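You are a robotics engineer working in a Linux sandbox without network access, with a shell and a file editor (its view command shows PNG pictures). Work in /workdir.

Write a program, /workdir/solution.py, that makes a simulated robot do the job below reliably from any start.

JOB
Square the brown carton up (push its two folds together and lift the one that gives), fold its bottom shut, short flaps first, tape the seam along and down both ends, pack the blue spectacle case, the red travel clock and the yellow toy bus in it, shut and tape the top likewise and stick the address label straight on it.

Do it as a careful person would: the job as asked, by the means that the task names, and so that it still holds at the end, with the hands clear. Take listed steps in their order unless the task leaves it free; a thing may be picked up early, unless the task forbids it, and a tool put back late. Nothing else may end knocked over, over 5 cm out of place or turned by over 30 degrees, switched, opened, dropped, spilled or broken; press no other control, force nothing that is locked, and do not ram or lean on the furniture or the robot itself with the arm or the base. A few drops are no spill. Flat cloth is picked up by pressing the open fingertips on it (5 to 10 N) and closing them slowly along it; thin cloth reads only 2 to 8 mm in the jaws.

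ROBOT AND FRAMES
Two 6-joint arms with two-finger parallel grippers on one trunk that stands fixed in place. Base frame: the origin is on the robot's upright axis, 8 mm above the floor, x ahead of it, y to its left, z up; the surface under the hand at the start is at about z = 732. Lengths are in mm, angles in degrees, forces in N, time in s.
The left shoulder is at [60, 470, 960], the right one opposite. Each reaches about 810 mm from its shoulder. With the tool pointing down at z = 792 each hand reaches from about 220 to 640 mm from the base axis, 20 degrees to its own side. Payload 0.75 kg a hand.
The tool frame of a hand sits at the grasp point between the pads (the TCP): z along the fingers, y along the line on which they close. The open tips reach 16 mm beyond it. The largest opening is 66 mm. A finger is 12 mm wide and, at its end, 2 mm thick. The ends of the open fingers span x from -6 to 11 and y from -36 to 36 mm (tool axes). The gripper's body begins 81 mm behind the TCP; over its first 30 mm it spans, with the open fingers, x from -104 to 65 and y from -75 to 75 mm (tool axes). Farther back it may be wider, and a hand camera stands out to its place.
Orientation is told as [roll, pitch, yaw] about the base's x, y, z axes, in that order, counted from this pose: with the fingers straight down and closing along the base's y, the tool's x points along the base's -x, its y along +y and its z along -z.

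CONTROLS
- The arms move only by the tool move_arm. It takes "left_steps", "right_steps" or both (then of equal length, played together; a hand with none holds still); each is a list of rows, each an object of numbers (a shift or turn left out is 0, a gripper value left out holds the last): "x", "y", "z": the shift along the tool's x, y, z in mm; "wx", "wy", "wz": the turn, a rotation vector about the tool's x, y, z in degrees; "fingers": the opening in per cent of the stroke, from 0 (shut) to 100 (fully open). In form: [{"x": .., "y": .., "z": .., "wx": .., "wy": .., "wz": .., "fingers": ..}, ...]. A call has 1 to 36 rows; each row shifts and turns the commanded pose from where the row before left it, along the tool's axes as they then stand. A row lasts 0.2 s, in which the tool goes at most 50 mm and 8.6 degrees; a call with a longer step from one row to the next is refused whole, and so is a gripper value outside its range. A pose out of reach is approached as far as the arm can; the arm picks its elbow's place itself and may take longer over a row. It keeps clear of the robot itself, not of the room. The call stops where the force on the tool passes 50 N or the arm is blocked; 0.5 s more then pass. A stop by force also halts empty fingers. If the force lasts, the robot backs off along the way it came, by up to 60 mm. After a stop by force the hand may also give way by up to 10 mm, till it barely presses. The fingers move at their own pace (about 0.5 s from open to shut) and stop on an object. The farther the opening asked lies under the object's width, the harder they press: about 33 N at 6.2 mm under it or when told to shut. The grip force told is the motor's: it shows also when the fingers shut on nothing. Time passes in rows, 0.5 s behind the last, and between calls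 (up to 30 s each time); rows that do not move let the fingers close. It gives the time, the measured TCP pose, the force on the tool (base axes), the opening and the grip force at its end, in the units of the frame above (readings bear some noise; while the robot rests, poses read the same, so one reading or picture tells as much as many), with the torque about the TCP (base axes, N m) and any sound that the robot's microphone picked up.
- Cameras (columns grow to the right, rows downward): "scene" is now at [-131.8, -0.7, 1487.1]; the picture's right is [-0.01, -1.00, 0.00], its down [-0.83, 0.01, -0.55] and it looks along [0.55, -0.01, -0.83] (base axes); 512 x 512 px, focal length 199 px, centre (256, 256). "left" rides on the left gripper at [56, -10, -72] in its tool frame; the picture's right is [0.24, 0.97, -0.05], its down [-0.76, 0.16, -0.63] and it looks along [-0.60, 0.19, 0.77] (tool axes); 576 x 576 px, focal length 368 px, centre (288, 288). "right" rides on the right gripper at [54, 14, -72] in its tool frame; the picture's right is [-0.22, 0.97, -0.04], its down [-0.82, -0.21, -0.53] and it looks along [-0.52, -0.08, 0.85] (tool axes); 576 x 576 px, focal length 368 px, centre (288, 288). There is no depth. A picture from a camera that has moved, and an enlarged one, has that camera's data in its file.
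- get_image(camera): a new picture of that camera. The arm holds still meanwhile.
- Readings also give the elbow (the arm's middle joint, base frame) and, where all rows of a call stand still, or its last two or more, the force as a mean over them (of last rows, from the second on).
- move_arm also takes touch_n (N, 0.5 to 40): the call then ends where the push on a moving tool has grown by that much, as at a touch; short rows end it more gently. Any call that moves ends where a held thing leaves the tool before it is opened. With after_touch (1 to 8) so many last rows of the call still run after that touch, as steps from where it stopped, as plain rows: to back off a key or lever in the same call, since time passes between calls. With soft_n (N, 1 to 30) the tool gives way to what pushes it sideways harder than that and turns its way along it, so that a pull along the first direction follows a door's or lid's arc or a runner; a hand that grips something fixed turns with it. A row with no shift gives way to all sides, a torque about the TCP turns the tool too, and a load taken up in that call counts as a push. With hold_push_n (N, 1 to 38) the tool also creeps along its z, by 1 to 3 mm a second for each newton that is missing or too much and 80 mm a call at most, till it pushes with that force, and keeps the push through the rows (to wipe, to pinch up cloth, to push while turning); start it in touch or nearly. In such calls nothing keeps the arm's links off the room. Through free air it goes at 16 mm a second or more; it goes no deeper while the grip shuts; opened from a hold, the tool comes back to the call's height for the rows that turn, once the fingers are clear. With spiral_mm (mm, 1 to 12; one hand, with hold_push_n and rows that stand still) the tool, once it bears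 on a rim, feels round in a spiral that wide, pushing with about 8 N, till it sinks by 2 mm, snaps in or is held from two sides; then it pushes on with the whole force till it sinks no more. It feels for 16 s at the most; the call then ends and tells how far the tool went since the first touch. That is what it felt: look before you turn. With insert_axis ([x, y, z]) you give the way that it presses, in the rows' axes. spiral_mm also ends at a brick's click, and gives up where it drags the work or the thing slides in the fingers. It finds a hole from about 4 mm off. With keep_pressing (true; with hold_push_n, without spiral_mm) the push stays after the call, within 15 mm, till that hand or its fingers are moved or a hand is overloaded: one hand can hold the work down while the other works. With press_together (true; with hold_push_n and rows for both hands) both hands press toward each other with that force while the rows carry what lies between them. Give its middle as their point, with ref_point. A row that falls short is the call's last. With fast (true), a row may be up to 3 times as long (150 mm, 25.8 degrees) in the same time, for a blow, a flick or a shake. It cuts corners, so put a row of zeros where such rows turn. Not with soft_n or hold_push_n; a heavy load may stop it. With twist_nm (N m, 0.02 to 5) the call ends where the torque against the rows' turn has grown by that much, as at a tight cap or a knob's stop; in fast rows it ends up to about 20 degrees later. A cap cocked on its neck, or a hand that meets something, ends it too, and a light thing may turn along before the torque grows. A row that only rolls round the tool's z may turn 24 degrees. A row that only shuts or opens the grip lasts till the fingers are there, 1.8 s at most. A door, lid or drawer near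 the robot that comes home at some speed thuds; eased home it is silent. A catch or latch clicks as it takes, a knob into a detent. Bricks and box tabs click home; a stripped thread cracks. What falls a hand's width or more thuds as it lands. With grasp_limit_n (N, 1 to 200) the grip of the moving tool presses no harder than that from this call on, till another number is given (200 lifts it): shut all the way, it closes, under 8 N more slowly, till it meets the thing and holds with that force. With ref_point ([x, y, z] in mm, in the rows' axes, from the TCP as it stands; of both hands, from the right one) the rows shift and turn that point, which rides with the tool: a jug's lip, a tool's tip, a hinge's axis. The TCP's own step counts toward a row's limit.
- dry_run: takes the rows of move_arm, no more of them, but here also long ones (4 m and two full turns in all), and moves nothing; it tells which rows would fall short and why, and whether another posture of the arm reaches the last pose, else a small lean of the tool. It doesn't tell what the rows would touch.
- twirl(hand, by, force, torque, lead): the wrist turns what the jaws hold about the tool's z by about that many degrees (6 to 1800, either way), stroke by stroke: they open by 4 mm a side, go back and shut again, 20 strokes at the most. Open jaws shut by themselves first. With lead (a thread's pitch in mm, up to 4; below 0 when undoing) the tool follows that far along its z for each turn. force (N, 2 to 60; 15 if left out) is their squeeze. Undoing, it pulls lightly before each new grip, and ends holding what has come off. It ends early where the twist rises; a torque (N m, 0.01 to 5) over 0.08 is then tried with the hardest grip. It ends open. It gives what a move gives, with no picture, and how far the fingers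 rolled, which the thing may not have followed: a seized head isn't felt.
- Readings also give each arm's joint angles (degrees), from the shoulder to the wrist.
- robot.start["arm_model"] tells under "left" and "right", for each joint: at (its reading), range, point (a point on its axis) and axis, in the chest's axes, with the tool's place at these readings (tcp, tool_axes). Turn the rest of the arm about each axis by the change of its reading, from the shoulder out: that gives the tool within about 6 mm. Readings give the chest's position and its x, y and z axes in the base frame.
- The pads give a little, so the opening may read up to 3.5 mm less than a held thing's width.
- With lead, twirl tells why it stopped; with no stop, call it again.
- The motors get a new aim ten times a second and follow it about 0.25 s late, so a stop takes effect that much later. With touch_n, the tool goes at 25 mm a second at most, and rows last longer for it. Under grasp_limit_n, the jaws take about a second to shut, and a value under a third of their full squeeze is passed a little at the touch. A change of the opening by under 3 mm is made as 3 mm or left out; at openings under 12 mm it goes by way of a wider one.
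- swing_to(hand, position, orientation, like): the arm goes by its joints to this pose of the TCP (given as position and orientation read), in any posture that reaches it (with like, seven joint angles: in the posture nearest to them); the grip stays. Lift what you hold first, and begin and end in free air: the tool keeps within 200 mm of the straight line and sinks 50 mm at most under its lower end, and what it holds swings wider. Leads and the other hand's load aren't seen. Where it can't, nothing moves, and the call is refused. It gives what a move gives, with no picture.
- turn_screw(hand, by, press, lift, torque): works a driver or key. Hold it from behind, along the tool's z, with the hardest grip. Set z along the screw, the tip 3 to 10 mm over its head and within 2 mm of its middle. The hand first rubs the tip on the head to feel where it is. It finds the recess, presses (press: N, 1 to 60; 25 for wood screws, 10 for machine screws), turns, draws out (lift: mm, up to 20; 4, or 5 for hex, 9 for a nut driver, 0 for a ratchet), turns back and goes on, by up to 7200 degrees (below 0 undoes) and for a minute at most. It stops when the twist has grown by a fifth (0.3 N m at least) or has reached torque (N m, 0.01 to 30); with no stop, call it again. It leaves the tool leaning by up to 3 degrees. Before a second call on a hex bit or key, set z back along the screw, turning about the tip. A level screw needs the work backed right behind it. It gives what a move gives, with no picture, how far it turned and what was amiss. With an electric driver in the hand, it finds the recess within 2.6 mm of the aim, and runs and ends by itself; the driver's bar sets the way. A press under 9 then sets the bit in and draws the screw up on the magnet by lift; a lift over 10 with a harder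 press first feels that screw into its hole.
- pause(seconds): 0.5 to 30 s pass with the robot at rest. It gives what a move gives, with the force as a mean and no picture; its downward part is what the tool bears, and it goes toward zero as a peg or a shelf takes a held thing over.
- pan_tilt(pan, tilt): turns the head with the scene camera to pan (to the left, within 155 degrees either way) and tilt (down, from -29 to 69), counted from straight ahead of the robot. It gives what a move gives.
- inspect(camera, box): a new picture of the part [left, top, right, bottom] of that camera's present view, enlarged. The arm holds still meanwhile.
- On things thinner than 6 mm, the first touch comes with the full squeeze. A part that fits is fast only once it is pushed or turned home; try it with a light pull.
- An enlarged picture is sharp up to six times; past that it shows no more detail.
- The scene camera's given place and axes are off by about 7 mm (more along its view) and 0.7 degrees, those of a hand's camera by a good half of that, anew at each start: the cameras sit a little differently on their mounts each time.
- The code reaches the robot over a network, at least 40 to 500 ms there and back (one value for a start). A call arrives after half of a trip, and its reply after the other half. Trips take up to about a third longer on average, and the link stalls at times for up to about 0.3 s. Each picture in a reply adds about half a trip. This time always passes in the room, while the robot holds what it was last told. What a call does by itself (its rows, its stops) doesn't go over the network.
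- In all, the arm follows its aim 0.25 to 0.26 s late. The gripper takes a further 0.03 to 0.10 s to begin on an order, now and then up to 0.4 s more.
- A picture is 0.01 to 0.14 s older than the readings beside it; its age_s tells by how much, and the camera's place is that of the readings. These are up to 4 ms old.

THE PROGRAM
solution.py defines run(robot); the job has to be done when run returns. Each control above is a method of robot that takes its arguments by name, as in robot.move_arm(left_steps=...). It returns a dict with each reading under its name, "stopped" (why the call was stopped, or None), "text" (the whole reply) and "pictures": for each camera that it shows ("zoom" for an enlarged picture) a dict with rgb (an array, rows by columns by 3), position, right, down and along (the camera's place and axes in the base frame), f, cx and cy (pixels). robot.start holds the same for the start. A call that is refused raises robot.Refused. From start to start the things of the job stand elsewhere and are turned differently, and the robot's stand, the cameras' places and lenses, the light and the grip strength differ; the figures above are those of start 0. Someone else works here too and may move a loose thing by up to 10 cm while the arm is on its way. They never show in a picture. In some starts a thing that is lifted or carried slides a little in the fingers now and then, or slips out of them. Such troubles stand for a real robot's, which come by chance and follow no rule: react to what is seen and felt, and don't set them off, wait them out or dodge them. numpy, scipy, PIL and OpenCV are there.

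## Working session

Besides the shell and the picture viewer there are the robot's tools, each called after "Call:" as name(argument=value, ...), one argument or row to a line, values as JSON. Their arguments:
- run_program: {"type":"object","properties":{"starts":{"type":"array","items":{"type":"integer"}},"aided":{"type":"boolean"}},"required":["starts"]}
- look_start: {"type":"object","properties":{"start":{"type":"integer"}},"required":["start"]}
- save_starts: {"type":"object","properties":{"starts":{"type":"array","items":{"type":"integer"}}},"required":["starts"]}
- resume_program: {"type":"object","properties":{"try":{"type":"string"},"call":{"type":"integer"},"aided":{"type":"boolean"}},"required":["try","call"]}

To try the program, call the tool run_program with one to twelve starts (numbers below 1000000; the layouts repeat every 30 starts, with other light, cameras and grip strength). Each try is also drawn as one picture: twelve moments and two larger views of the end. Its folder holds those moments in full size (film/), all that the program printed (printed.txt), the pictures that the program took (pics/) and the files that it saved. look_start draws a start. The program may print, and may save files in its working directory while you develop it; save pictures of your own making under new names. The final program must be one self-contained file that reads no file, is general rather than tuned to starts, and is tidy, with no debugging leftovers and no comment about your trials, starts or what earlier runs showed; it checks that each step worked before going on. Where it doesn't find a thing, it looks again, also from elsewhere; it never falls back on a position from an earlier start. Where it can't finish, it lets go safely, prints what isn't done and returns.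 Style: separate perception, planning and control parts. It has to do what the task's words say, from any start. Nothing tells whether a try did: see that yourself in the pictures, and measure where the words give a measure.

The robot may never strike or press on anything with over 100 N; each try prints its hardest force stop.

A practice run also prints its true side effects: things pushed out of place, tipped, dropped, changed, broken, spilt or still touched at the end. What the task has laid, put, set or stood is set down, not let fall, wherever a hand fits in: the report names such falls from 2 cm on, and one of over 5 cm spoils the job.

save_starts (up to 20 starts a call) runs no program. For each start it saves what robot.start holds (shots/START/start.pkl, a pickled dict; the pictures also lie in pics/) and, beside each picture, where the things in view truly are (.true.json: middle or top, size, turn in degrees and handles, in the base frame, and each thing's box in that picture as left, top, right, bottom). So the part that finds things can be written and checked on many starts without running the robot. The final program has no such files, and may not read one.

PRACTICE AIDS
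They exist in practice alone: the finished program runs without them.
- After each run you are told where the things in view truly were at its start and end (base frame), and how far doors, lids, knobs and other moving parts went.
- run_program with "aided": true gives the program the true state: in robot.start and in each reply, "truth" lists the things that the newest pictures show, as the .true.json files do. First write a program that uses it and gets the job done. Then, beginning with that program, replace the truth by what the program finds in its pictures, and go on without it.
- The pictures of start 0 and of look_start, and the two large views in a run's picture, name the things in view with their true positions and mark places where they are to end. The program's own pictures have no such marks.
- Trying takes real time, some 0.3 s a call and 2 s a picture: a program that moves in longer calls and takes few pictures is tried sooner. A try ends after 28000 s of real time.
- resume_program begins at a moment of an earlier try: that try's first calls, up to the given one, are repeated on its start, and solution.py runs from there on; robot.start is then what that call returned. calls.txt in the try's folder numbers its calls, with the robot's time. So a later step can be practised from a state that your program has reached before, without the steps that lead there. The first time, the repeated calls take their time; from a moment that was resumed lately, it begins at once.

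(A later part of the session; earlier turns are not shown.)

```bash
cd /workdir/dev; python3 mont.py 4 330 ../runs/058*/p{187,189,190,199,213,217,218,221}*.png
```

```text
(no output)
```

View /workdir/tmp/m.png

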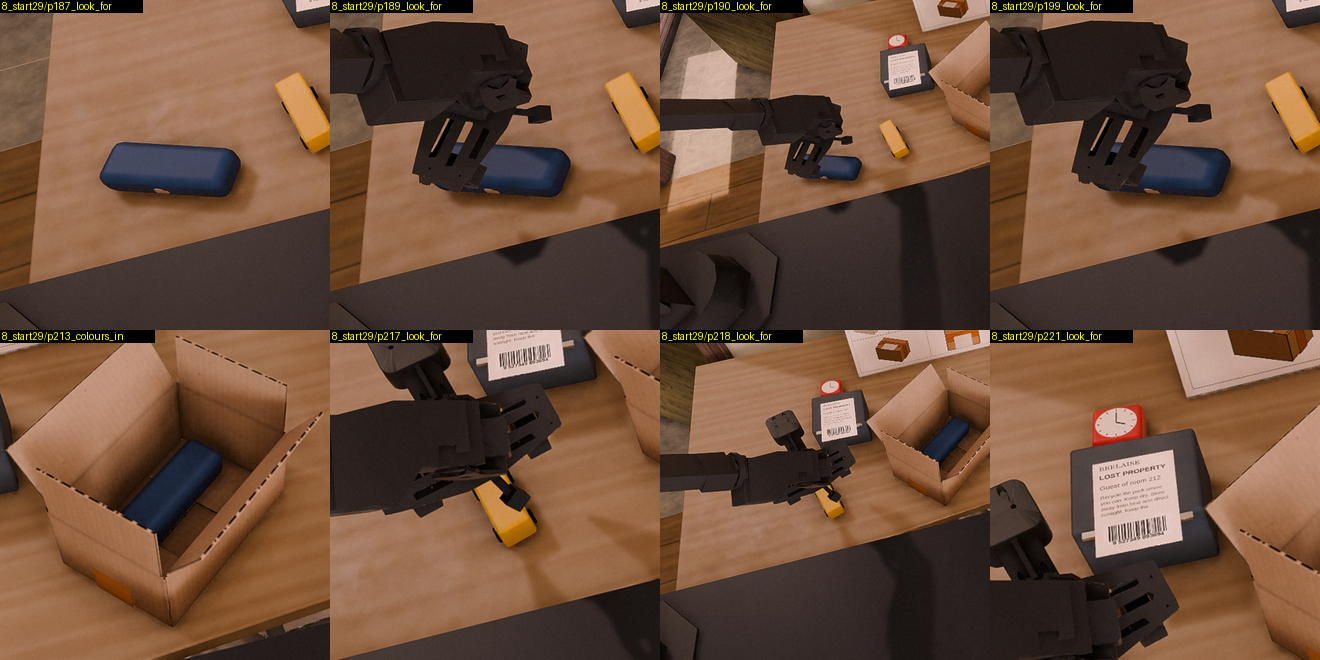

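```bash
cd /workdir/dev; python3 - <<'E'
from sub import *
sub('g','self.things, self.carton, self.feeder = {}, None, None','self.things, self.carton = {}, None')
sub('g','''    def edge_distance(''','''    @property
    def feeder(self):
        return Box(self.things[LABEL].pose, vec(-36, -60, 0), vec(86, 60, FEEDER_HEIGHT))

    def solids(self, kind):
        return self.things[kind].solids() + ([self.feeder.corners()] if kind is LABEL else [])

    def edge_distance(''')
sub('g','''            if thing and kind is LABEL:
                self.feeder = Box(thing.pose, vec(-36, -60, 0), vec(86, 60, FEEDER_HEIGHT))
''','')
sub('g','each.ignore(thing.solids() + [self.feeder.corners()] if kind is LABEL else thing.solids())','each.ignore(self.solids(kind))')
between('g','    def look_for','        if thing:\n            alike','''    def _finder(self, kind, reach):
        """A new picture round a thing, with the other things masked."""
        old = self.things[kind]
        finder = Finder(self.view(old.middle, reach + 0.4 * old.size[0]), old.middle)
        others = set(self.things) - self.taken - {TABLE, kind}
        finder.ignore(self.carton.solids() + [solid for other in others for solid in self.solids(other)])
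        return finder

    def is_gone(self, kind):
        """Whether a thing's outline is missing where the hand leaves it in view."""
        finder = self._finder(kind, 130)
        quality, length = finder.edges.quality(self.things[kind].lines(finder.picture))
        log('there', round(quality, 2), round(length))
        return length > 40 and quality < 0.18

    def look_for(self, kind, reach=130):
        """Find a thing again within some mm of where it was."""
        old = self.things[kind]
        thing = self._finder(kind, reach).find(kind, self.places(old.middle, reach, 5))
''')
sub('n','''    def find(self, kind, free_hands=SIDES):
        thing = self.from_elsewhere(lambda: self.scene.look_for(kind) or self.scene.look_for(kind, 320), free_hands)
''','''    def find(self, kind):
        self.park('right' if kind is GUN else 'left')
        thing = self.from_elsewhere(lambda: self.scene.look_for(kind) or self.scene.look_for(kind, 320), SIDES)
''')
sub('n','''        self.travel('left', (thing.pose @ grasp).shifted(60 * UP), WIDEST)
        seen = self.find(thing.kind)
        self.check_unmoved(seen.pose, thing.pose)
        pose = seen.pose @ grasp
        self.rig.move(step=8, left=[pose.shifted(40 * UP), pose])
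        if self.arms['left'].shortfall[2] < -6:
            self.withdraw('left', 80)
            raise Mishap(f'a finger came down on the {thing.kind.name}')
        self.grasp('left', thing.kind, Load.held_by(pose, [seen.box], ITEM_WEIGHT), seen.size[1])
''','''        pose = thing.pose @ grasp
        self.straddle('left', thing.kind, pose, WIDEST)
        self.grasp('left', thing.kind, Load.held_by(pose, [thing.box], ITEM_WEIGHT), thing.size[1])
''')
sub('n','''    def pick_up(self''','''    def straddle(self, side, kind, pose, width):
        """Bring the open fingers down on either side of a thing."""
        self.travel(side, pose.shifted(65 * UP), width)
        if self.scene.is_gone(kind):
            raise Mishap(f'the {kind.name} is not where it was')
        if not self.rig.move(step=8, **{side: pose}) or self.arms[side].shortfall[2] < -6:
            self.withdraw(side, 80)
            raise Mishap(f'a finger came down on the {kind.name}')

    def pick_up(self''')
sub('r','''        self.travel('right', (gun.pose @ grasp).shifted(70 * UP), 54)
        self.check_unmoved(self.find(GUN).pose, gun.pose)
        self.rig.move(step=8, right=gun.pose @ grasp)
''','''        self.straddle('right', GUN, gun.pose @ grasp, 54)
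''')
sub('r','''            self.park('right')
            grasp = plan_gun''','''            grasp = plan_gun''')
sub('r','''        self.park('right')
        gun, home''','''        gun, home''')
sub('g','.min() > 0.18\n','.min() > 0.3\n')
s=open('sim.py').read()
s=s.replace("sc.feeder=Box(sc.things[LABEL].pose, vec(-36, -60, 0), vec(86, 60, FEEDER_HEIGHT)); ","").replace("if s.job.scene.feeder and i%2","if s.job.scene.things and i%2")
open('sim.py','w').write(s); open('stubs.py','a').write('sc.is_gone=lambda k:False\n')
E
cd ..; python3 build.py pack: '058*' spread_flaps; cd dev; OMP_NUM_THREADS=1 python3 sim.py square_up: 7
```

```text
/workdir/runs/058_start29 ['#185']
7 19s sim734 [420, -65, -46]   
```

Call:
resume_program(
  try="058_start29",
  call=185,
  aided=true,
)

```text
start 29: the program ran to its end; ended at 652 s after 73 calls; force stops 0; side effects: none; picture: runs/059_start29/film.png
truly, at the start (base frame, mm): brown carton middle [493.0, -97.0, 750.0], turned -91.0 degrees; blue spectacle case middle [300.0, 330.0, 767.0], turned -109.0 degrees; brown carton inside top [448.0, -97.0, 821.0], turned -91.0 degrees; red travel clock middle [663.0, 160.0, 760.0], turned -93.0 degrees; yellow toy bus middle [334.0, 182.0, 767.0], turned -160.0 degrees; address label middle [498.0, 134.0, 823.0], turned -90.0 degrees; brown carton front bottom flap middle [407.0, -96.0, 750.0], turned to 0.0 degrees (shut 90.0, open 0.0); brown carton left bottom flap middle [411.0, -61.0, 756.0], turned to 0.0 degrees (shut 90.0, open 0.0); brown carton back bottom flap middle [405.0, -236.0, 758.0], turned to 0.0 degrees (shut 90.0, open 0.0); label feeder middle [523.0, 134.0, 785.0], turned -90.0 degrees; brown carton left wall middle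 [493.0, -62.0, 756.0], turned to 2.0 degrees (shut 90.0, open 0.0); brown carton back wall middle [491.0, -237.0, 758.0], turned to 178.0 degrees (shut 90.0, open 0.0); brown carton left top flap middle [576.0, -63.0, 756.0], turned to 0.0 degrees (shut 90.0, open 0.0); brown carton front top flap middle [579.0, -98.0, 750.0], turned to 0.0 degrees (shut 90.0, open 0.0); brown carton back top flap middle [578.0, -238.0, 758.0], turned to 0.0 degrees (shut 90.0, open 0.0); red tape gun middle [515.0, -452.0, 777.0], turned 31.0 degrees
truly, at the end (base frame, mm): brown carton middle [423.0, -38.0, 800.0], turned -48.0 degrees; blue spectacle case middle [407.0, -91.0, 775.0], turned 132.0 degrees; brown carton inside top [370.0, -87.0, 756.0], turned -48.0 degrees; red travel clock middle [608.0, 191.0, 760.0], turned -90.0 degrees; yellow toy bus middle [367.0, -134.0, 772.0], turned -47.0 degrees; address label middle [495.0, 134.0, 823.0], turned -89.0 degrees; brown carton back top flap middle [305.0, -152.0, 881.0], turned to -33.8 degrees (shut 90.0, open 0.0)
truly, parts that move: brown carton front bottom flap turns from 90 (shut) to 0 (open) degrees: 0 at the start, 0 to 90.2 on the way, 90.1 at the end; brown carton left bottom flap turns from 90 (shut) to 0 (open) degrees: 0 at the start, 0 to 90.1 on the way, 89.9 at the end; brown carton back bottom flap turns from 90 (shut) to 0 (open) degrees: 0 at the start, 0 to 90.4 on the way, 90.2 at the end; brown carton left wall turns from 90 (shut) to 0 (open) degrees: 2 at the start, 2 to 88.3 on the way, 88.2 at the end; brown carton back wall turns from 90 (shut) to 0 (open) degrees: 178 at the start, 91.7 to 178 on the way, 91.8 at the end; brown carton left top flap turns from 90 (shut) to 0 (open)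 degrees: 0 at the start, 0 to 0.5 on the way, 0.5 at the end; brown carton front top flap turns from 90 (shut) to 0 (open) degrees: 0 at the start, -67.6 to 1.8 on the way, -33.4 at the end; brown carton back top flap turns from 90 (shut) to 0 (open) degrees: 0 at the start, -68.6 to 1.2 on the way, -33.8 at the end
Once more, since the left hand has missed or lost what it was to hold.
Once more, since the travel clock had to be pulled nearer.
FAILED pack #258 Trouble('the travel clock is nowhere to be seen')
```

```bash
cd /workdir; cat > dev/s.sh <<'E'
#!/bin/bash
# short log without the truth's angles
bash /workdir/dev/l.sh "$@" | sed 's/ [a-z]*f=[-0-9]*//g; s/ [a-z]w=[0-9]*//g; s/<<lambda>//; s/colours_in<//' | grep -v '^  File'
E
bash dev/s.sh '059*' | sed -n '18,200p'; cd dev;  python3 mont.py 4 330 $(ls ../runs/059*/p*.png | tail -14 | head -8)
```

```text
#202 t=540 view  [427,-39,800] -49 90
  carton q=0.30 len=3791 [325,-139,801] yaw -48.9 corner 91.8 [-35,1,-36,0]
#203 t=540 view is_packed  [427,-39,800] -49 90
packed [737,0,0]
#204 t=540 view is_packed  [427,-39,800] -49 90
packed [734,0,0]
#205 t=540 view finder<look_for  [427,-39,800] -49 90
#207 t=549 view finder<is_gone [427,-39,800] -49 90
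there 0.57 101
#208 straddle L [341,180,768] sf[1,2,-1] F[0,0,1] w66
#209 grasp L [342,180,767] sf[0,2,-1] F[0,0,3] w31
#210 pick_up L [341,181,818] sf[0,1,-1] F[0,0,-2] w31
#211 !! move_arm stopped in row 6 (left hand): the held thing left the tool; the commanded pose is now the measured one ['heard: thud']
#212 release L [345,179,982] sf[-1,1,-3] F[0,0,-1] w0
#213 release L [345,179,983] sf[-1,1,-4] F[0,-1,-1] w66
PRINT Once more,since the left hand has missed or lost what it was to hold.
#214 t=561 view is_packed [427,-39,800] -49 90
packed [736,0,0]
#217 t=566 view finder<look_for  [427,-39,800] -49 90
#219 t=575 view finder<is_gone [427,-39,800] -49 90
there 0.37 280
#220 straddle L [339,167,767] sf[1,1,-1] F[-1,0,2] w66
#221 grasp L [339,167,767] sf[1,1,0] F[0,0,4] w31
#222 pick_up L [340,166,818] sf[0,1,-2] F[0,0,-1] w31
#224 t=591 view [427,-39,800] -49 90
  carton q=0.29 len=3398 [325,-139,801] yaw -48.9 corner 91.8 [-35,1,-36,0]
#225 pack_item L [372,-136,809] sf[3,2,-1] F[0,-1,0] w31
#226 set_down L [372,-136,794] sf[3,2,1] F[0,2,1] w31
#227 set_down L [372,-137,790] sf[3,3,-1] F[0,-1,0] w31
#228 set_down L [372,-138,789] sf[2,4,-5] F[0,1,4] w31
#229 release L [373,-138,789] sf[2,4,-5] F[1,0,3] w31
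#230 release L [373,-139,791] sf[2,5,-6] F[1,-1,1] w42
#231 pack_item L [375,-134,969] sf[-1,0,-1] F[-2,4,-1] w42
#233 t=613 view [423,-38,800] -48 90
  carton q=0.31 len=3774 [323,-140,801] yaw -47.7 corner 91.8 [-35,1,-36,0]
#234 t=613 view is_packed [423,-38,800] -48 90
packed [681,0,335]
#235 t=613 view is_packed [423,-38,800] -48 90
packed [681,0,336]
#236 t=613 view finder<look_for [423,-38,800] -48 90
#237 t=613 view finder<look_for [423,-38,800] -48 90
#239 drag L [604,192,794] sf[0,-3,-1] F[1,-1,-2] w0
#240 drag L [607,190,875] sf[-3,-2,-3] F[1,0,-1] w0
PRINT Once more,since the travel clock had to be pulled nearer.
#242 t=633 view finder<look_for [423,-38,800] -48 90
#243 t=633 view finder<look_for [423,-38,800] -48 90
#244 t=633 view finder<look_for [423,-38,800] -48 90
#245 t=633 view finder<look_for [423,-38,800] -48 90
#249 t=640 view finder<look_for [423,-38,800] -48 90
#250 t=640 view finder<look_for [423,-38,800] -48 90
#254 t=646 view finder<look_for [423,-38,800] -48 90
#255 t=646 view finder<look_for [423,-38,800] -48 90
<run_path>.Trouble: the travel clock is nowhere to be seen

PRINT FAILED pack #258 Trouble('the travel clock is nowhere to be seen')
```

View /workdir/tmp/m.png

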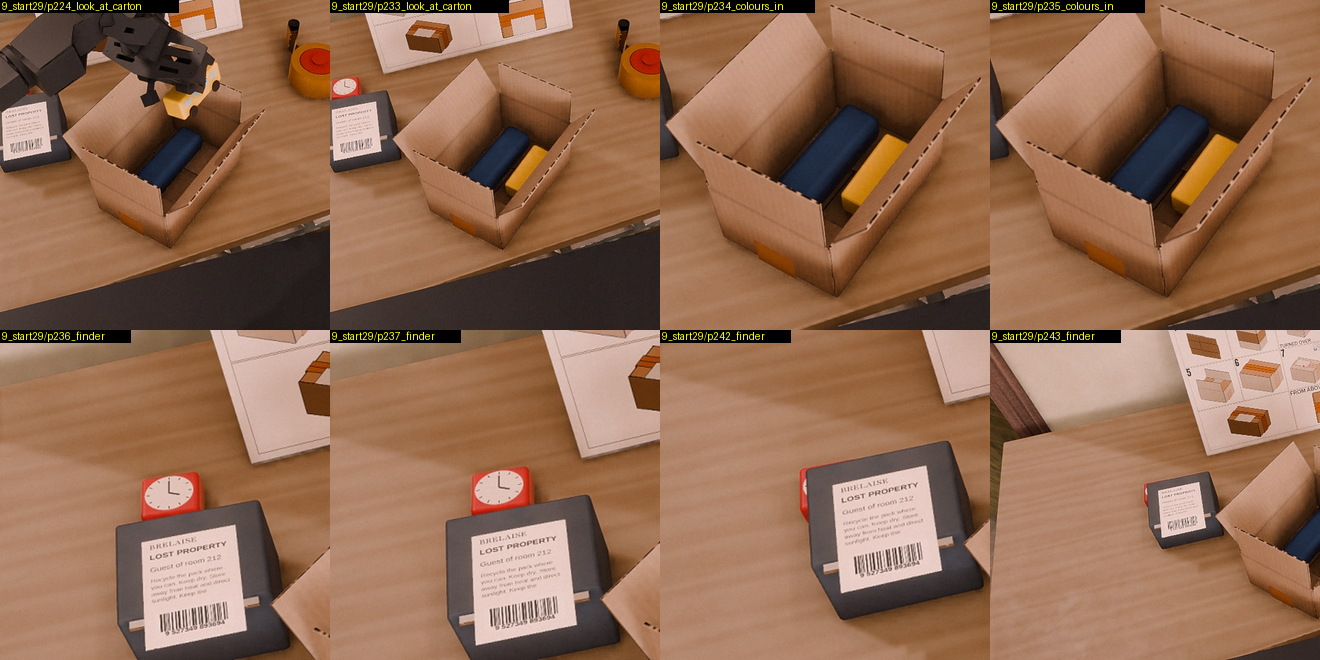

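```bash
cd /workdir/dev; python3 - <<'E'
from sub import *
between('i','def plan_drag','def item_grasp','''def plan_drag(side, start, end, boxes):
    """Poses for a hand that comes down on something, slides it from frame to frame under its fingertips and rises."""
    radial = heading((start.p + end.p) / 2 - Kinematics(side).shoulder)
    spots = [start.p + 30 * UP, *np.linspace(start.p, end.p, 4), end.p + 25 * UP]
    return Room(side, boxes, 0).choose([tip_pose(spot, tool_axes(radial - SIDES[side] * turn, lean, roll)) for spot in spots]
                                       for lean, turn, roll in around((20, 30, 10, 40, 50), (30, 0, -30), (0, 60, -60)))


''')
between('i','def plan_aside',None,'''def plan_item_grasp(scene, thing):
    """Any grasp, in the item's frame, with which the left hand can pick it up."""
    room = Room('left', scene.boxes(but=[thing.kind]) + [scene.carton.box, scene.top(12)])
    grasps = (thing.pose.inverse() @ alike.pose @ item_grasp(thing, *tilt)
              for tilt in around(either_way(40, 10), either_way(10, 10)) for alike in thing.turns())
    return best_of(grasps, lambda grasp: room.slack(from_above(thing.pose @ grasp), 6))


def resting_slacks(scene, thing, gap):
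    """What has to hold for an item to lie on the table, apart from the rest and in view."""
    blocks, points = Blocks(scene.boxes(but=[thing.kind]) + [scene.carton.box]), edge_points(thing.box.corners())
    yield scene.edge_distance(points).min() / 30 - 0.5
    yield blocks.gaps(points).min() / gap - 0.8
    yield blocks.hide(EYE, points).mean() < 0.2


def plan_aside(scene, thing):
    """A grasp for the left hand, and a free place for the item well away from the work."""
    grasp = plan_item_grasp(scene, thing)
    if not grasp:
        return grasp
    room = Room('left', scene.boxes(but=[thing.kind]) + [scene.carton.box, scene.top(12)])

    def slacks(moved):
        yield from resting_slacks(scene, moved, 25)
        yield room.slack(from_above(moved.pose @ grasp.option))
        yield max(room.slack(from_above(alike.pose @ item_grasp(thing, 25))) for alike in moved.turns())

    places = sorted(scene.places((380, 300), 200, 25), key=lambda place: norm(place[:2] - (360, 330)))
    moved = best_of((thing._replace(pose=upright(*place, thing.pose.yaw + turn))
                     for place in places for turn in either_way(60, 30)), least(slacks))
    return moved and Choice((grasp.option, moved.option.pose), min(grasp.slack, moved.slack))


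def plan_pull(scene, thing):
    """Where an item that cannot be picked up is to be slid, and the left hand's poses for that."""
    boxes = scene.boxes(but=[thing.kind]) + [scene.carton.box]
    blocks, points = Blocks(boxes), edge_points(thing.box.corners())
    top, needed = thing.pose.shifted(thing.size * UP), np.minimum(blocks.gaps(points) - 2, 10)

    def slacks(shift):
        moved = thing._replace(pose=thing.pose.shifted(shift))
        yield from resting_slacks(scene, moved, 15)
        yield all((blocks.gaps(points + share * shift) >= needed).all() for share in (0.2, 0.4, 0.6, 0.8))
        yield plan_drag('left', top, top.shifted(shift), boxes).slack
        yield plan_item_grasp(scene, moved._replace(pose=moved.pose.shifted(-12 * unit(shift)))).slack

    shift = best_of((rot_z(way) @ EX * far for far in (60, 100, 140, 190) for way in range(0, 360, 20)), least(slacks))
    return shift and shift._replace(option=(thing.pose.shifted(shift.option),
                                            plan_drag('left', top, top.shifted(shift.option), boxes).option))


''')
sub('i','''def plan_touch(''','''def from_above(pose):
    return [pose.shifted(65 * UP), pose]


def plan_touch(''')
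sub('b',"ROBOT_PLATE = ","EYE = vec(-130, 0, 1490)                            # about where the head's camera is\nROBOT_PLATE = ")
sub('k',"room.slack([option[0].pose @ item_grasp(*option)], 6)","room.slack(from_above(option[0].pose @ item_grasp(*option)), 6)")
sub('n',"self.travel(side, pose.shifted(65 * UP), width)","self.travel(side, from_above(pose)[0], width)")
between('n','    def drag(self','    def grasp(','''    def drag(self, ways):
        """Slide something over the table under the shut fingers."""
        self.travel_both({side: Goal(way[0], 0) for side, way in ways.items()})
        goals = {}
        for side, (_, start, *_, end, above) in ways.items():
            pull = 2.5 * (end.p - start.p) / max(start.gap(end)[0], 20) - 6 * UP
            goals[side] = [start, Goal(start, None, -6 * UP), Goal(end, None, pull), end, above]
        self.rig.move(step=10, **goals)

''')
between('n','    def pull_nearer','    @persistent','''    def pull_nearer(self, thing):
        plan = plan_pull(self.scene, thing)
        if not plan:
            raise Trouble(f'the {thing.kind.name} is out of reach')
        place, way = plan.option
        self.drag({'left': way})
        self.scene.things[thing.kind] = thing._replace(pose=place)

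''')
sub('p','''        plans = {side: plan_drag(side, dragged_at(carton, side), dragged_at(place, side), boxes) for side in SIDES}
''','''        plans, other_hand = {}, []
        for side in SIDES:
            plans[side] = plan_drag(side, dragged_at(carton, side), dragged_at(place, side), boxes + other_hand)
            other_hand = [box for pose in plans[side].option or [] for box in hand_boxes(pose)]
''')
sub('z',"def _view2(s,*a):\n","def _view2(s,*a):\n    dump(JOB,s.robot.n)\n")
sub('z','''def checkpoint(job,name):
    job.rig.wide_view.rgb=job.rig.wide_view.rgb[:,:1]*0
    with open(f'cp_{name}.pkl','wb') as f: _P(f).dump((job.rig.robot.n,job.__dict__))
''','''def dump(job,name):
    job.rig.wide_view.rgb=job.rig.wide_view.rgb[:,:1]*0
    with open(f'cp_{name}.pkl','wb') as f: _P(f).dump((job.rig.robot.n,job.__dict__))
def checkpoint(job,name):
    dump(job,name)
''')
sub('z',"    spy=Spy(robot); job=Job(spy)\n","    global JOB\n    spy=Spy(robot); job=JOB=Job(spy)\n")
E
cd ..; python3 build.py pack: '058*' spread_flaps; cd dev; OMP_NUM_THREADS=1 python3 sim.py square_up: 29,22
```

```text
/workdir/runs/058_start29 ['#185']
29 7s sim725 [380, -85, -46]   HIT left label square_up>overbend>press_folds; HIT left feeder square_up>overbend>press_folds
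22 4s sim343 [360, -105, -46]  TROUBLE the spectacle case is out of reach @pack>pack_item>put_aside>pull_nearer HIT left feeder square_up>overbend>press_folds; HIT left label square_up>overbend>press_folds
```

Call:
resume_program(
  try="058_start29",
  call=185,
  aided=true,
)

```text
start 29: the program ran to its end; ended at 868 s after 132 calls; force stops 0; side effects: none; picture: runs/060_start29/film.png
truly, at the start (base frame, mm): brown carton middle [493.0, -97.0, 750.0], turned -91.0 degrees; blue spectacle case middle [300.0, 330.0, 767.0], turned -109.0 degrees; brown carton inside top [448.0, -97.0, 821.0], turned -91.0 degrees; red travel clock middle [663.0, 160.0, 760.0], turned -93.0 degrees; yellow toy bus middle [334.0, 182.0, 767.0], turned -160.0 degrees; address label middle [498.0, 134.0, 823.0], turned -90.0 degrees; brown carton front bottom flap middle [407.0, -96.0, 750.0], turned to 0.0 degrees (shut 90.0, open 0.0); brown carton left bottom flap middle [411.0, -61.0, 756.0], turned to 0.0 degrees (shut 90.0, open 0.0); brown carton back bottom flap middle [405.0, -236.0, 758.0], turned to 0.0 degrees (shut 90.0, open 0.0); label feeder middle [523.0, 134.0, 785.0], turned -90.0 degrees; brown carton left wall middle [493.0, -62.0, 756.0], turned to 2.0 degrees (shut 90.0, open 0.0); brown carton back wall middle [491.0, -237.0, 758.0], turned to 178.0 degrees (shut 90.0, open 0.0); brown carton left top flap middle [576.0, -63.0, 756.0], turned to 0.0 degrees (shut 90.0, open 0.0); brown carton front top flap middle [579.0, -98.0, 750.0], turned to 0.0 degrees (shut 90.0, open 0.0); brown carton back top flap middle [578.0, -238.0, 758.0], turned to 0.0 degrees (shut 90.0, open 0.0); red tape gun middle [515.0, -452.0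, 777.0], turned 31.0 degrees
truly, at the end (base frame, mm): brown carton middle [414.0, -16.0, 800.0], turned -18.0 degrees; blue spectacle case middle [430.0, -50.0, 774.0], turned 162.0 degrees; red travel clock middle [398.0, -72.0, 805.0], turned -117.0 degrees; yellow toy bus middle [422.0, -96.0, 772.0], turned 160.0 degrees; address label middle [498.0, 134.0, 823.0], turned -90.0 degrees
truly, parts that move: brown carton front bottom flap turns from 90 (shut) to 0 (open) degrees: 0 at the start, 0 to 90.1 on the way, 90 at the end; brown carton left bottom flap turns from 90 (shut) to 0 (open) degrees: 0 at the start, 0 to 89.9 on the way, 89.7 at the end; brown carton back bottom flap turns from 90 (shut) to 0 (open) degrees: 0 at the start, 0 to 90.3 on the way, 90 at the end; brown carton left wall turns from 90 (shut) to 0 (open) degrees: 2 at the start, 2 to 88.3 on the way, 88.3 at the end; brown carton back wall turns from 90 (shut) to 0 (open) degrees: 178 at the start, 91.7 to 178 on the way, 91.7 at the end; brown carton left top flap turns from 90 (shut) to 0 (open) degrees: 0 at the start, -0.4 to 160.9 on the way, 89.1 at the end; brown carton front top flap turns from 90 (shut) to 0 (open) degrees: 0 at the start, -33.5 to 3.7 on the way, -7.4 at the end; brown carton back top flap turns from 90 (shut) to 0 (open) degrees: 0 at the start, -33.8 to 2.4 on the way, -8.8 at the end
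Once more, since the travel clock had to be pulled nearer.
Once more, since the travel clock had to be laid ready.
Once more, since the long flaps do not stay in.
Once more, since the long flaps do not stay in.
Once more, since the long flaps do not stay in.
FAILED shut_top #317 Trouble('there is no room to work on the table')
```

```bash
cd /workdir; bash dev/s.sh '060*' | sed -n '/^#26[0-9]/,$p' | head -70; cd dev;  python3 mont.py 4 330 $(ls ../runs/060*/p*.png | tail -10 | head -8)
```

```text
#260 pack_item L [383,-108,989] sf[1,2,-1] F[-3,4,-1] w63
#262 t=675 view  [427,-41,800] -49 90
  carton q=0.31 len=3793 [324,-140,801] yaw -49 corner 91.8 [-35,1,-36,0]
#263 t=675 view is_packed  [427,-41,800] -49 90
packed [448,219,332]
== pack done #263 t=675
#266 t=686 view [427,-41,800] -49 90
  carton q=0.30 len=3077 [324,-140,801] yaw -49 corner 91.8 [-35,1,-36,0]
#267 bend_flaps L [317,-12,810] sf[-1,1,3] F[4,-6,1] w66 R [441,-157,810] sf[6,-5,2] F[-2,1,5] w66
#268 bend_flaps L [316,-10,809] sf[-1,-1,4] F[3,-3,-1] w17 R [448,-155,825] sf[0,-7,-12] F[-2,-1,15] w29
#269 bend_flaps L [316,-10,809] sf[-1,-1,4] F[0,0,1] w66 R [447,-158,815] sf[1,-5,-2] F[0,2,5] w66
#270 bend_flaps L [322,-20,921] sf[0,1,-1] F[-1,-1,-2] w66 R [441,-154,924] sf[0,-2,-4] F[0,0,-2] w66
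#273 t=712 view  [428,-37,800] -49 90
  carton q=0.32 len=3585 [323,-134,801] yaw -49 corner 90.8 [-34,127,-34,92]
#276 t=725 view [428,-37,800] -49 90
  carton q=0.32 len=3339 [323,-134,801] yaw -49 corner 90.8 [-34,127,-34,92]
#277 !! move_arm stopped in row 26 (left hand): the arm was blocked (hand on something outside); the commanded pose is now the measured one []
#277 bend_flaps L [473,-15,900] sf[0,0,0] F[3,-1,2] w0 R [348,-120,900] sf[0,0,0] F[1,0,0] w0
#278 bend_flaps L [446,-29,954] sf[-25,-19,-15] F[4,5,-3] w0 R [334,-130,945] sf[-1,5,-5] F[-2,-3,-1] w0
#279 !! move_arm  ['heard: thud']
#283 t=749 view  [431,-3,800] -41 90
  carton q=0.22 len=3326 [343,-116,801] yaw -41 corner 92.5 [-8,130,30,91]
PRINT Once more,since the long flaps do not stay in.
#286 t=762 view [431,-3,800] -41 90
  carton q=0.23 len=3033 [343,-116,801] yaw -41 corner 92.5 [-8,130,30,91]
#287 !! move_arm stopped in row 18 (left hand): the arm was blocked (hand on something outside); the commanded pose is now the measured one []
#287 bend_flaps L [477,19,900] sf[0,0,0] F[3,-1,1] w0 R [372,-104,899] sf[0,0,0] F[0,0,2] w0
#288 bend_flaps L [448,6,951] sf[-22,-22,-11] F[2,5,-4] w0 R [357,-115,946] sf[-8,11,-6] F[1,-4,-2] w0
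#289 !! move_arm  ['heard: thud']
#293 t=784 view  [434,27,800] -31 90
  carton q=0.25 len=3376 [360,-95,801] yaw -31.2 corner 88.8 [-8,176,-8,88]
PRINT Once more,since the long flaps do not stay in.
site [400,-125,-40]
#297 t=802 view [434,27,800] -31 90
  carton q=0.24 len=2612 [359,-95,801] yaw -31.2 corner 88.8 [-8,176,-8,88]
#298 squeeze L [286,33,814] sf[1,1,-1] F[0,-1,1] w66 R [509,-100,814] sf[0,-2,-2] F[-2,-1,0] w0
#299 squeeze L [302,25,812] sf[1,-1,1] F[-1,2,1] w66 R [496,-94,816] sf[-3,1,-3] F[4,1,-1] w0
#300 squeeze L [303,22,829] sf[-1,2,-1] F[-9,6,-3] w66 R [494,-94,826] sf[0,2,2] F[10,-4,-3] w0
#301 squeeze L [310,-62,854] sf[4,9,-11] F[-6,2,7] w66 R [484,-194,847] sf[2,-3,-4] F[8,-4,0] w0
#302 squeeze L [313,-64,848] sf[1,11,-20] F[-8,6,11] w66 R [484,-191,834] sf[2,-6,-6] F[5,-4,4] w0
#303 squeeze L [313,-61,848] sf[1,8,-17] F[-1,-3,5] w66 R [486,-195,833] sf[0,-2,-3] F[0,2,-3] w0
#304 squeeze L [301,-41,873] sf[0,-1,-1] F[1,-1,-1] w66 R [500,-208,875] sf[0,-1,-2] F[2,1,-1] w0
#307 t=830 view [408,-42,800] -26 90
  carton q=0.31 len=3912 [349,-171,801] yaw -26 corner 90.5 [-6,183,-9,93]
#310 t=844 view [408,-42,800] -26 90
  carton q=0.32 len=3717 [349,-171,801] yaw -26 corner 90.5 [-6,183,-9,93]
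#311 !! move_arm stopped in row 21 (left hand): the arm was blocked (hand on something outside); the commanded pose is now the measured one []
#311 bend_flaps L [457,-32,899] sf[0,0,0] F[2,-1,2] w0 R [405,-178,887] sf[0,0,0] F[0,-2,-1] w0
#312 bend_flaps L [429,-34,952] sf[-23,-20,-12] F[1,7,-3] w0 R [367,-174,949] sf[-13,16,-9] F[1,-7,-1] w0
#317 t=867 view  [414,-16,800] -18 90
  carton q=0.28 len=3977 [374,-154,801] yaw -17.2 corner 89.5 [-2,169,14,93]
PRINT Once more,since the long flaps do not stay in.
<run_path>.Trouble: there is no room to work on the table

PRINT FAILED shut_top #317 Trouble('there is no room to work on the table')
```

View /workdir/tmp/m.png

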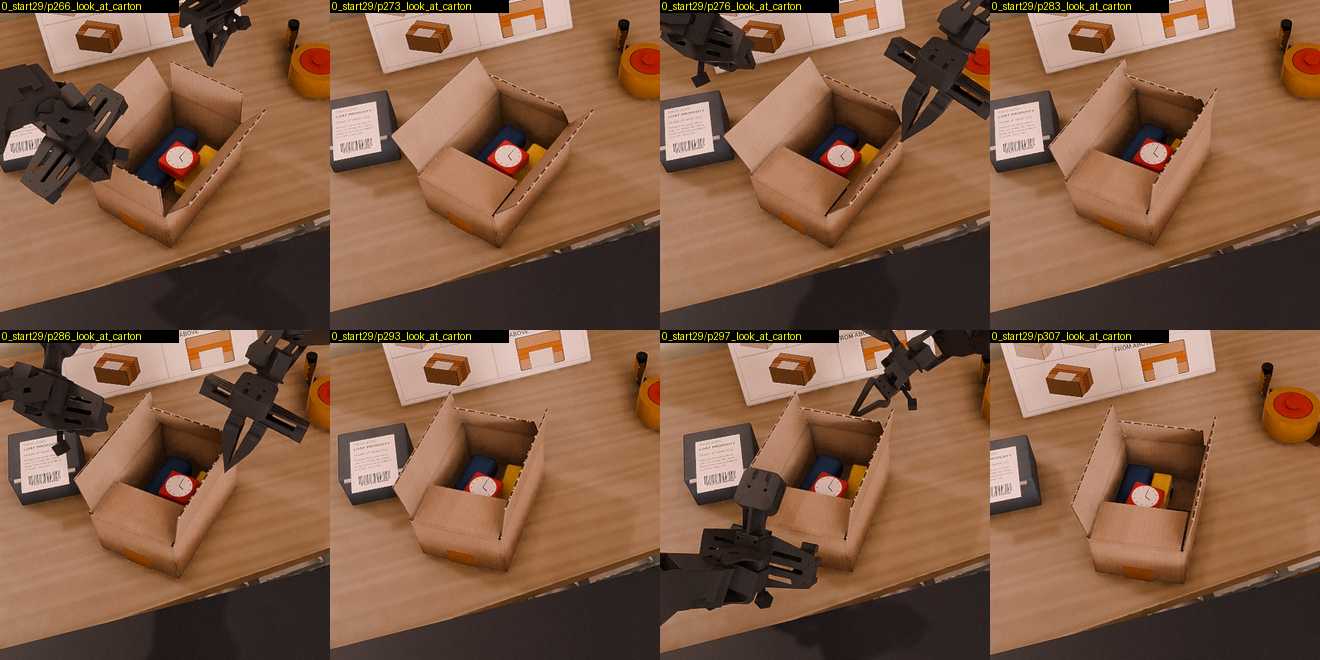

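```bash
cd /workdir; bash dev/l.sh '060*' | grep '^#\(26[2-9]\|27\|28\|29\|30\).*view'; cd dev; python3 mont.py 2 600 ../runs/060*/p263*.png ../runs/060*/p273*.png; cat > t1.py <<'E'
from cp import *
j=load_job('060*','pack'); sc=j.scene
for k in ITEMS: print(k.name,sc.things[k].size)
for n in (263,273,276,283):
    T=pickle.load(open(glob.glob(f'../runs/060*/p{n}*.pkl')[0],'rb'))['truth']
    i=T.get('brown carton inside')
    for name,t in T.items():
        if 'carton' not in name or 'inside' in name or 'right top' in name: print(n,name,{k:v for k,v in t.items() if k in ('centre','top','size','yaw','now','tilt')})
print(sc.carton.base.p,sc.carton.base.yaw)
E
python3 t1.py | grep -v 'label\|leaflet\|gun'
```

```text
#262 t=675 view  [427,-41,800] -49 90
#263 t=675 view colours_in<is_packed  [427,-41,800] -49 90
#266 t=686 view btf=-34 bw=92 fbf=90 ftf=-33 lbf=90 lw=88 rbf=90 rw=88 [427,-41,800] -49 90
#273 t=712 view  [428,-37,800] -49 90
#276 t=725 view bbf=90 btf=-34 bw=92 fbf=90 ftf=-33 ltf=90 lw=88 rtf=23 rw=88 [428,-37,800] -49 90
#283 t=749 view  [431,-3,800] -41 90
#286 t=762 view bbf=90 btf=-9 bw=92 fbf=90 ftf=-8 ltf=89 lw=88 rtf=24 rw=88 [431,-3,800] -41 90
#293 t=784 view  [434,27,800] -31 90
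#297 t=802 view bbf=90 btf=-9 bw=92 fbf=90 ftf=-8 ltf=89 lw=88 rbf=90 rtf=24 rw=88 [434,27,800] -31 90
#307 t=830 view btf=-9 [408,-42,800] -26 90
spectacle case [143.64  51.79  35.71]
toy bus [91.25 36.04 39.52]
travel clock [52.14 52.14 25.79]
263 blue spectacle case {'centre': [410.0, -89.0, 774.0], 'size': [139.0, 50.0, 39.0], 'yaw': 131.0, 'tilt': 0}
263 brown carton inside {'top': [373.0, -88.0, 756.0], 'size': [198.0, 128.0], 'yaw': -49.0}
263 red travel clock {'centre': [375.0, -105.0, 805.0], 'size': [53.0, 53.0, 25.0], 'yaw': -140.0, 'tilt': 3}
263 yellow toy bus {'centre': [368.0, -134.0, 772.0], 'size': [94.0, 40.0, 38.0], 'yaw': 131.0, 'tilt': 4}
273 blue spectacle case {'centre': [413.0, -86.0, 774.0], 'size': [139.0, 50.0, 39.0], 'yaw': 132.0, 'tilt': 0}
273 brown carton inside {'top': [374.0, -85.0, 756.0], 'size': [198.0, 128.0], 'yaw': -49.0}
273 red travel clock {'centre': [378.0, -104.0, 805.0], 'size': [53.0, 53.0, 25.0], 'yaw': -140.0, 'tilt': 3}
273 yellow toy bus {'centre': [372.0, -133.0, 772.0], 'size': [94.0, 40.0, 38.0], 'yaw': 131.0, 'tilt': 4}
276 blue spectacle case {'centre': [413.0, -86.0, 774.0], 'size': [139.0, 50.0, 39.0], 'yaw': 132.0, 'tilt': 0}
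276 brown carton inside {'top': [374.0, -85.0, 756.0], 'size': [198.0, 128.0], 'yaw': -49.0}
276 red travel clock {'centre': [378.0, -104.0, 805.0], 'size': [53.0, 53.0, 25.0], 'yaw': -140.0, 'tilt': 3}
276 yellow toy bus {'centre': [372.0, -133.0, 772.0], 'size': [94.0, 40.0, 38.0], 'yaw': 131.0, 'tilt': 4}
276 brown carton right top flap {'centre': [436.0, -156.0, 880.0], 'now': 23.4}
283 blue spectacle case {'centre': [423.0, -54.0, 774.0], 'size': [139.0, 50.0, 39.0], 'yaw': 140.0, 'tilt': 0}
283 brown carton inside {'top': [384.0, -57.0, 756.0], 'size': [198.0, 128.0], 'yaw': -41.0}
283 red travel clock {'centre': [392.0, -78.0, 805.0], 'size': [53.0, 53.0, 25.0], 'yaw': -129.0, 'tilt': 3}
283 yellow toy bus {'centre': [389.0, -107.0, 772.0], 'size': [94.0, 40.0, 38.0], 'yaw': 139.0, 'tilt': 4}
[377.   -90.8  746.76] -49.0
```

View /workdir/tmp/m.png

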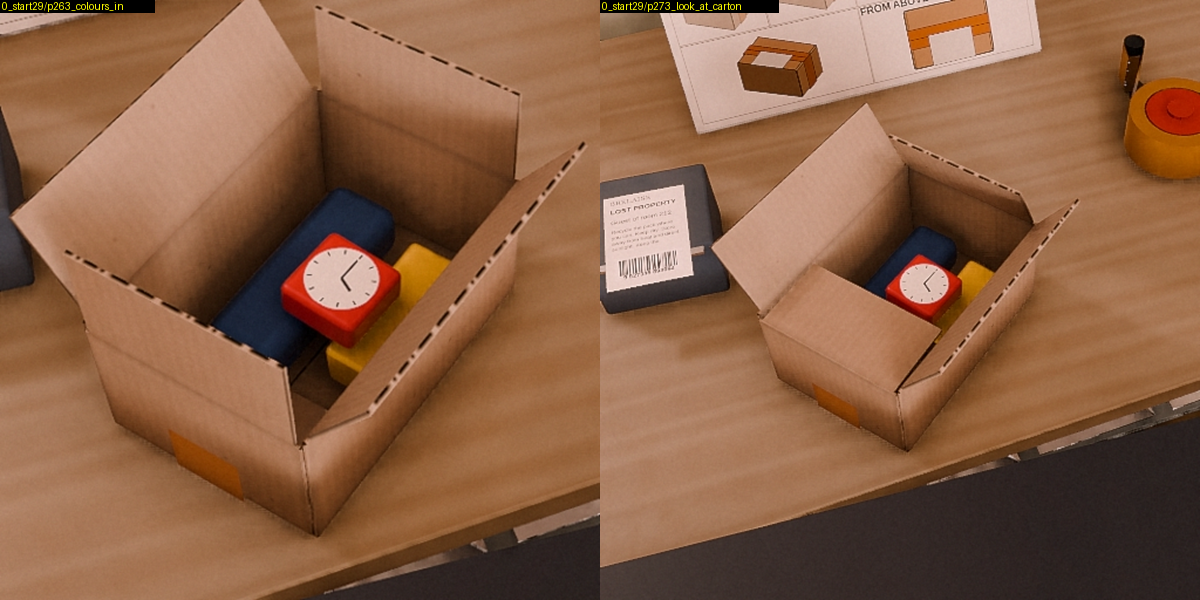

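```bash
cd /workdir; cat > dev/x2.py <<'E'
def x_short(j):
    c=j.scene.carton; ways=plan_short_flaps(c,j.scene.boxes()).option
    j.travel_both({s:w[0] for s,w in ways.items()})
    for k in range(1,10):
        _move(j.rig,step=9,**{s:w[k] for s,w in ways.items()})
        log(k,*[f"{s[0]} {f0(c.rim.local(a.tip))} sf{f0(a.shortfall@c.rim.R)} F{f0(a.force@c.rim.R)} push{f0(a.push@c.rim.R)} w{a.width:.0f}" for s,a in j.arms.items()])
        if k>2: j.rig.view(c.middle,220)
E
python3 build.py x_short '060*' pack dev/x2.py
```

```text
/workdir/runs/060_start29 ['#263']
```

Call:
resume_program(
  try="060_start29",
  call=263,
  aided=true,
)

```text
start 29: the program ran to its end; ended at 703 s after 18 calls; force stops 0; side effects: wj carton left top is still touched; wj carton right top is still touched; picture: runs/061_start29/film.png
truly, at the start (base frame, mm): brown carton middle [493.0, -97.0, 750.0], turned -91.0 degrees; blue spectacle case middle [300.0, 330.0, 767.0], turned -109.0 degrees; brown carton inside top [448.0, -97.0, 821.0], turned -91.0 degrees; red travel clock middle [663.0, 160.0, 760.0], turned -93.0 degrees; yellow toy bus middle [334.0, 182.0, 767.0], turned -160.0 degrees; address label middle [498.0, 134.0, 823.0], turned -90.0 degrees; brown carton front bottom flap middle [407.0, -96.0, 750.0], turned to 0.0 degrees (shut 90.0, open 0.0); brown carton left bottom flap middle [411.0, -61.0, 756.0], turned to 0.0 degrees (shut 90.0, open 0.0); brown carton back bottom flap middle [405.0, -236.0, 758.0], turned to 0.0 degrees (shut 90.0, open 0.0); label feeder middle [523.0, 134.0, 785.0], turned -90.0 degrees; brown carton left wall middle [493.0, -62.0, 756.0], turned to 2.0 degrees (shut 90.0, open 0.0); brown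 carton back wall middle [491.0, -237.0, 758.0], turned to 178.0 degrees (shut 90.0, open 0.0); brown carton left top flap middle [576.0, -63.0, 756.0], turned to 0.0 degrees (shut 90.0, open 0.0); brown carton front top flap middle [579.0, -98.0, 750.0], turned to 0.0 degrees (shut 90.0, open 0.0); brown carton back top flap middle [578.0, -238.0, 758.0], turned to 0.0 degrees (shut 90.0, open 0.0); red tape gun middle [515.0, -452.0, 777.0], turned 31.0 degrees
truly, at the end (base frame, mm): brown carton middle [427.0, -43.0, 800.0], turned -51.0 degrees; blue spectacle case middle [406.0, -91.0, 774.0], turned 129.0 degrees; brown carton inside top [372.0, -89.0, 756.0], turned -51.0 degrees; red travel clock middle [372.0, -106.0, 805.0], turned -143.0 degrees; yellow toy bus middle [367.0, -136.0, 772.0], turned 130.0 degrees; address label middle [498.0, 134.0, 823.0], turned -90.0 degrees; brown carton right top flap middle [420.0, -149.0, 830.0], turned to 118.3 degrees (shut 90.0, open 0.0); brown carton left top flap middle [324.0, -30.0, 826.0], turned to 126.0 degrees (shut 90.0, open 0.0); brown carton left wall middle [305.0, -8.0, 800.0], turned to 88.2 degrees (shut 90.0, open 0.0); brown carton right wall middle [441.0, -173.0, 800.0], turned to 88.2 degrees (shut 90.0, open 0.0); brown carton right bottom flap middle [418.0, -146.0, 753.0], turned to 89.8 degrees (shut 90.0, open 0.0); brown carton front bottom flap middle [400.0, -66.0, 750.0], turned to 90.0 degrees (shut 90.0, open 0.0); brown carton back wall middle [319.0, -138.0, 800.0], turned to 91.8 degrees (shut 90.0, open 0.0); brown carton back bottom flap middle [347.0, -115.0, 750.0], turned to 90.2 degrees (shut 90.0, open 0.0); brown carton front top flap middle [442.0, -31.0, 881.0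], turned to -33.4 degrees (shut 90.0, open 0.0); brown carton back top flap middle [304.0, -150.0, 881.0], turned to -33.7 degrees (shut 90.0, open 0.0)
truly, parts that move: brown carton front bottom flap turns from 90 (shut) to 0 (open) degrees: 0 at the start, 0 to 90.1 on the way, 90 at the end; brown carton left bottom flap turns from 90 (shut) to 0 (open) degrees: 0 at the start, 0 to 89.9 on the way, 89.8 at the end; brown carton back bottom flap turns from 90 (shut) to 0 (open) degrees: 0 at the start, 0 to 90.3 on the way, 90.2 at the end; brown carton left wall turns from 90 (shut) to 0 (open) degrees: 2 at the start, 2 to 88.2 on the way, 88.2 at the end; brown carton back wall turns from 90 (shut) to 0 (open) degrees: 178 at the start, 91.8 to 178 on the way, 91.8 at the end; brown carton left top flap turns from 90 (shut) to 0 (open) degrees: 0 at the start, 0 to 126 on the way, 126 at the end; brown carton front top flap turns from 90 (shut) to 0 (open) degrees: 0 at the start, -33.8 to 0 on the way, -33.4 at the end; brown carton back top flap turns from 90 (shut) to 0 (open) degrees: 0 at the start, -33.8 to 0 on the way, -33.7 at the end
```

```bash
cd /workdir; bash dev/l.sh '061*' | sed 's/ [a-z]bf=[-0-9]*//g; s/ [a-z]w=[0-9]*//g'; cd dev; python3 mont.py 4 330 ../runs/061*/p*.png
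```

```text
## 061_start29
1 l [-129,4,41] sf[-1,2,-1] F[0,1,2] push[0,0,0] w0 r [128,7,42] sf[2,-1,-1] F[1,0,0] push[0,0,0] w0
2 l [-118,4,42] sf[0,2,0] F[-3,0,0] push[0,0,0] w0 r [117,8,44] sf[1,-2,-2] F[1,4,0] push[0,0,0] w0
3 l [-116,4,47] sf[-3,2,-2] F[3,-1,0] push[0,0,0] w0 r [117,7,46] sf[2,-1,-2] F[0,0,-1] push[0,0,0] w0
#269 t=689 view x_short<<lambda> btf=-34 ftf=-33 [426,-38,800] -48 90
4 l [-91,4,42] sf[1,2,1] F[-8,1,1] push[2,0,-1] w0 r [98,8,45] sf[-8,-2,-3] F[5,4,1] push[-2,0,-1] w0
#271 t=692 view x_short<<lambda> btf=-34 ftf=-33 ltf=22 rtf=14 [427,-40,800] -48 90
5 l [-83,4,31] sf[-2,2,-3] F[-4,1,4] push[2,0,-3] w26 r [81,7,31] sf[3,-1,-3] F[2,0,4] push[-2,0,-3] w26
#273 t=694 view x_short<<lambda> btf=-34 ftf=-33 ltf=47 rtf=46 [427,-40,800] -49 90
6 l [-83,5,17] sf[-3,1,-5] F[1,-1,6] push[2,0,-4] w50 r [78,7,14] sf[8,-1,-3] F[-1,1,4] push[-2,0,-4] w50
#275 t=696 view x_short<<lambda> btf=-34 ftf=-33 ltf=63 rtf=66 [427,-41,800] -49 90
7 l [-87,6,-3] sf[-2,0,-3] F[3,0,5] push[0,0,-6] w66 r [82,6,-6] sf[7,0,-1] F[-2,1,4] push[0,0,-6] w66
#277 t=698 view x_short<<lambda> btf=-34 ftf=-33 ltf=81 rtf=84 [428,-42,800] -49 90
8 l [-91,6,-38] sf[0,0,0] F[1,-1,4] push[0,0,-5] w66 r [87,6,-36] sf[3,0,-2] F[-1,2,4] push[0,0,-5] w66
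#279 t=700 view x_short<<lambda> btf=-34 ftf=-33 ltf=121 rtf=114 [429,-43,800] -50 90
9 l [-99,7,-40] sf[-1,-1,2] F[6,0,0] push[0,0,-5] w66 r [87,4,-40] sf[13,2,1] F[-4,-3,2] push[0,0,-5] w66
#281 t=702 view x_short<<lambda> btf=-34 ftf=-33 ltf=126 rtf=118 [427,-43,800] -51 90
== x_short done #281 t=702
```

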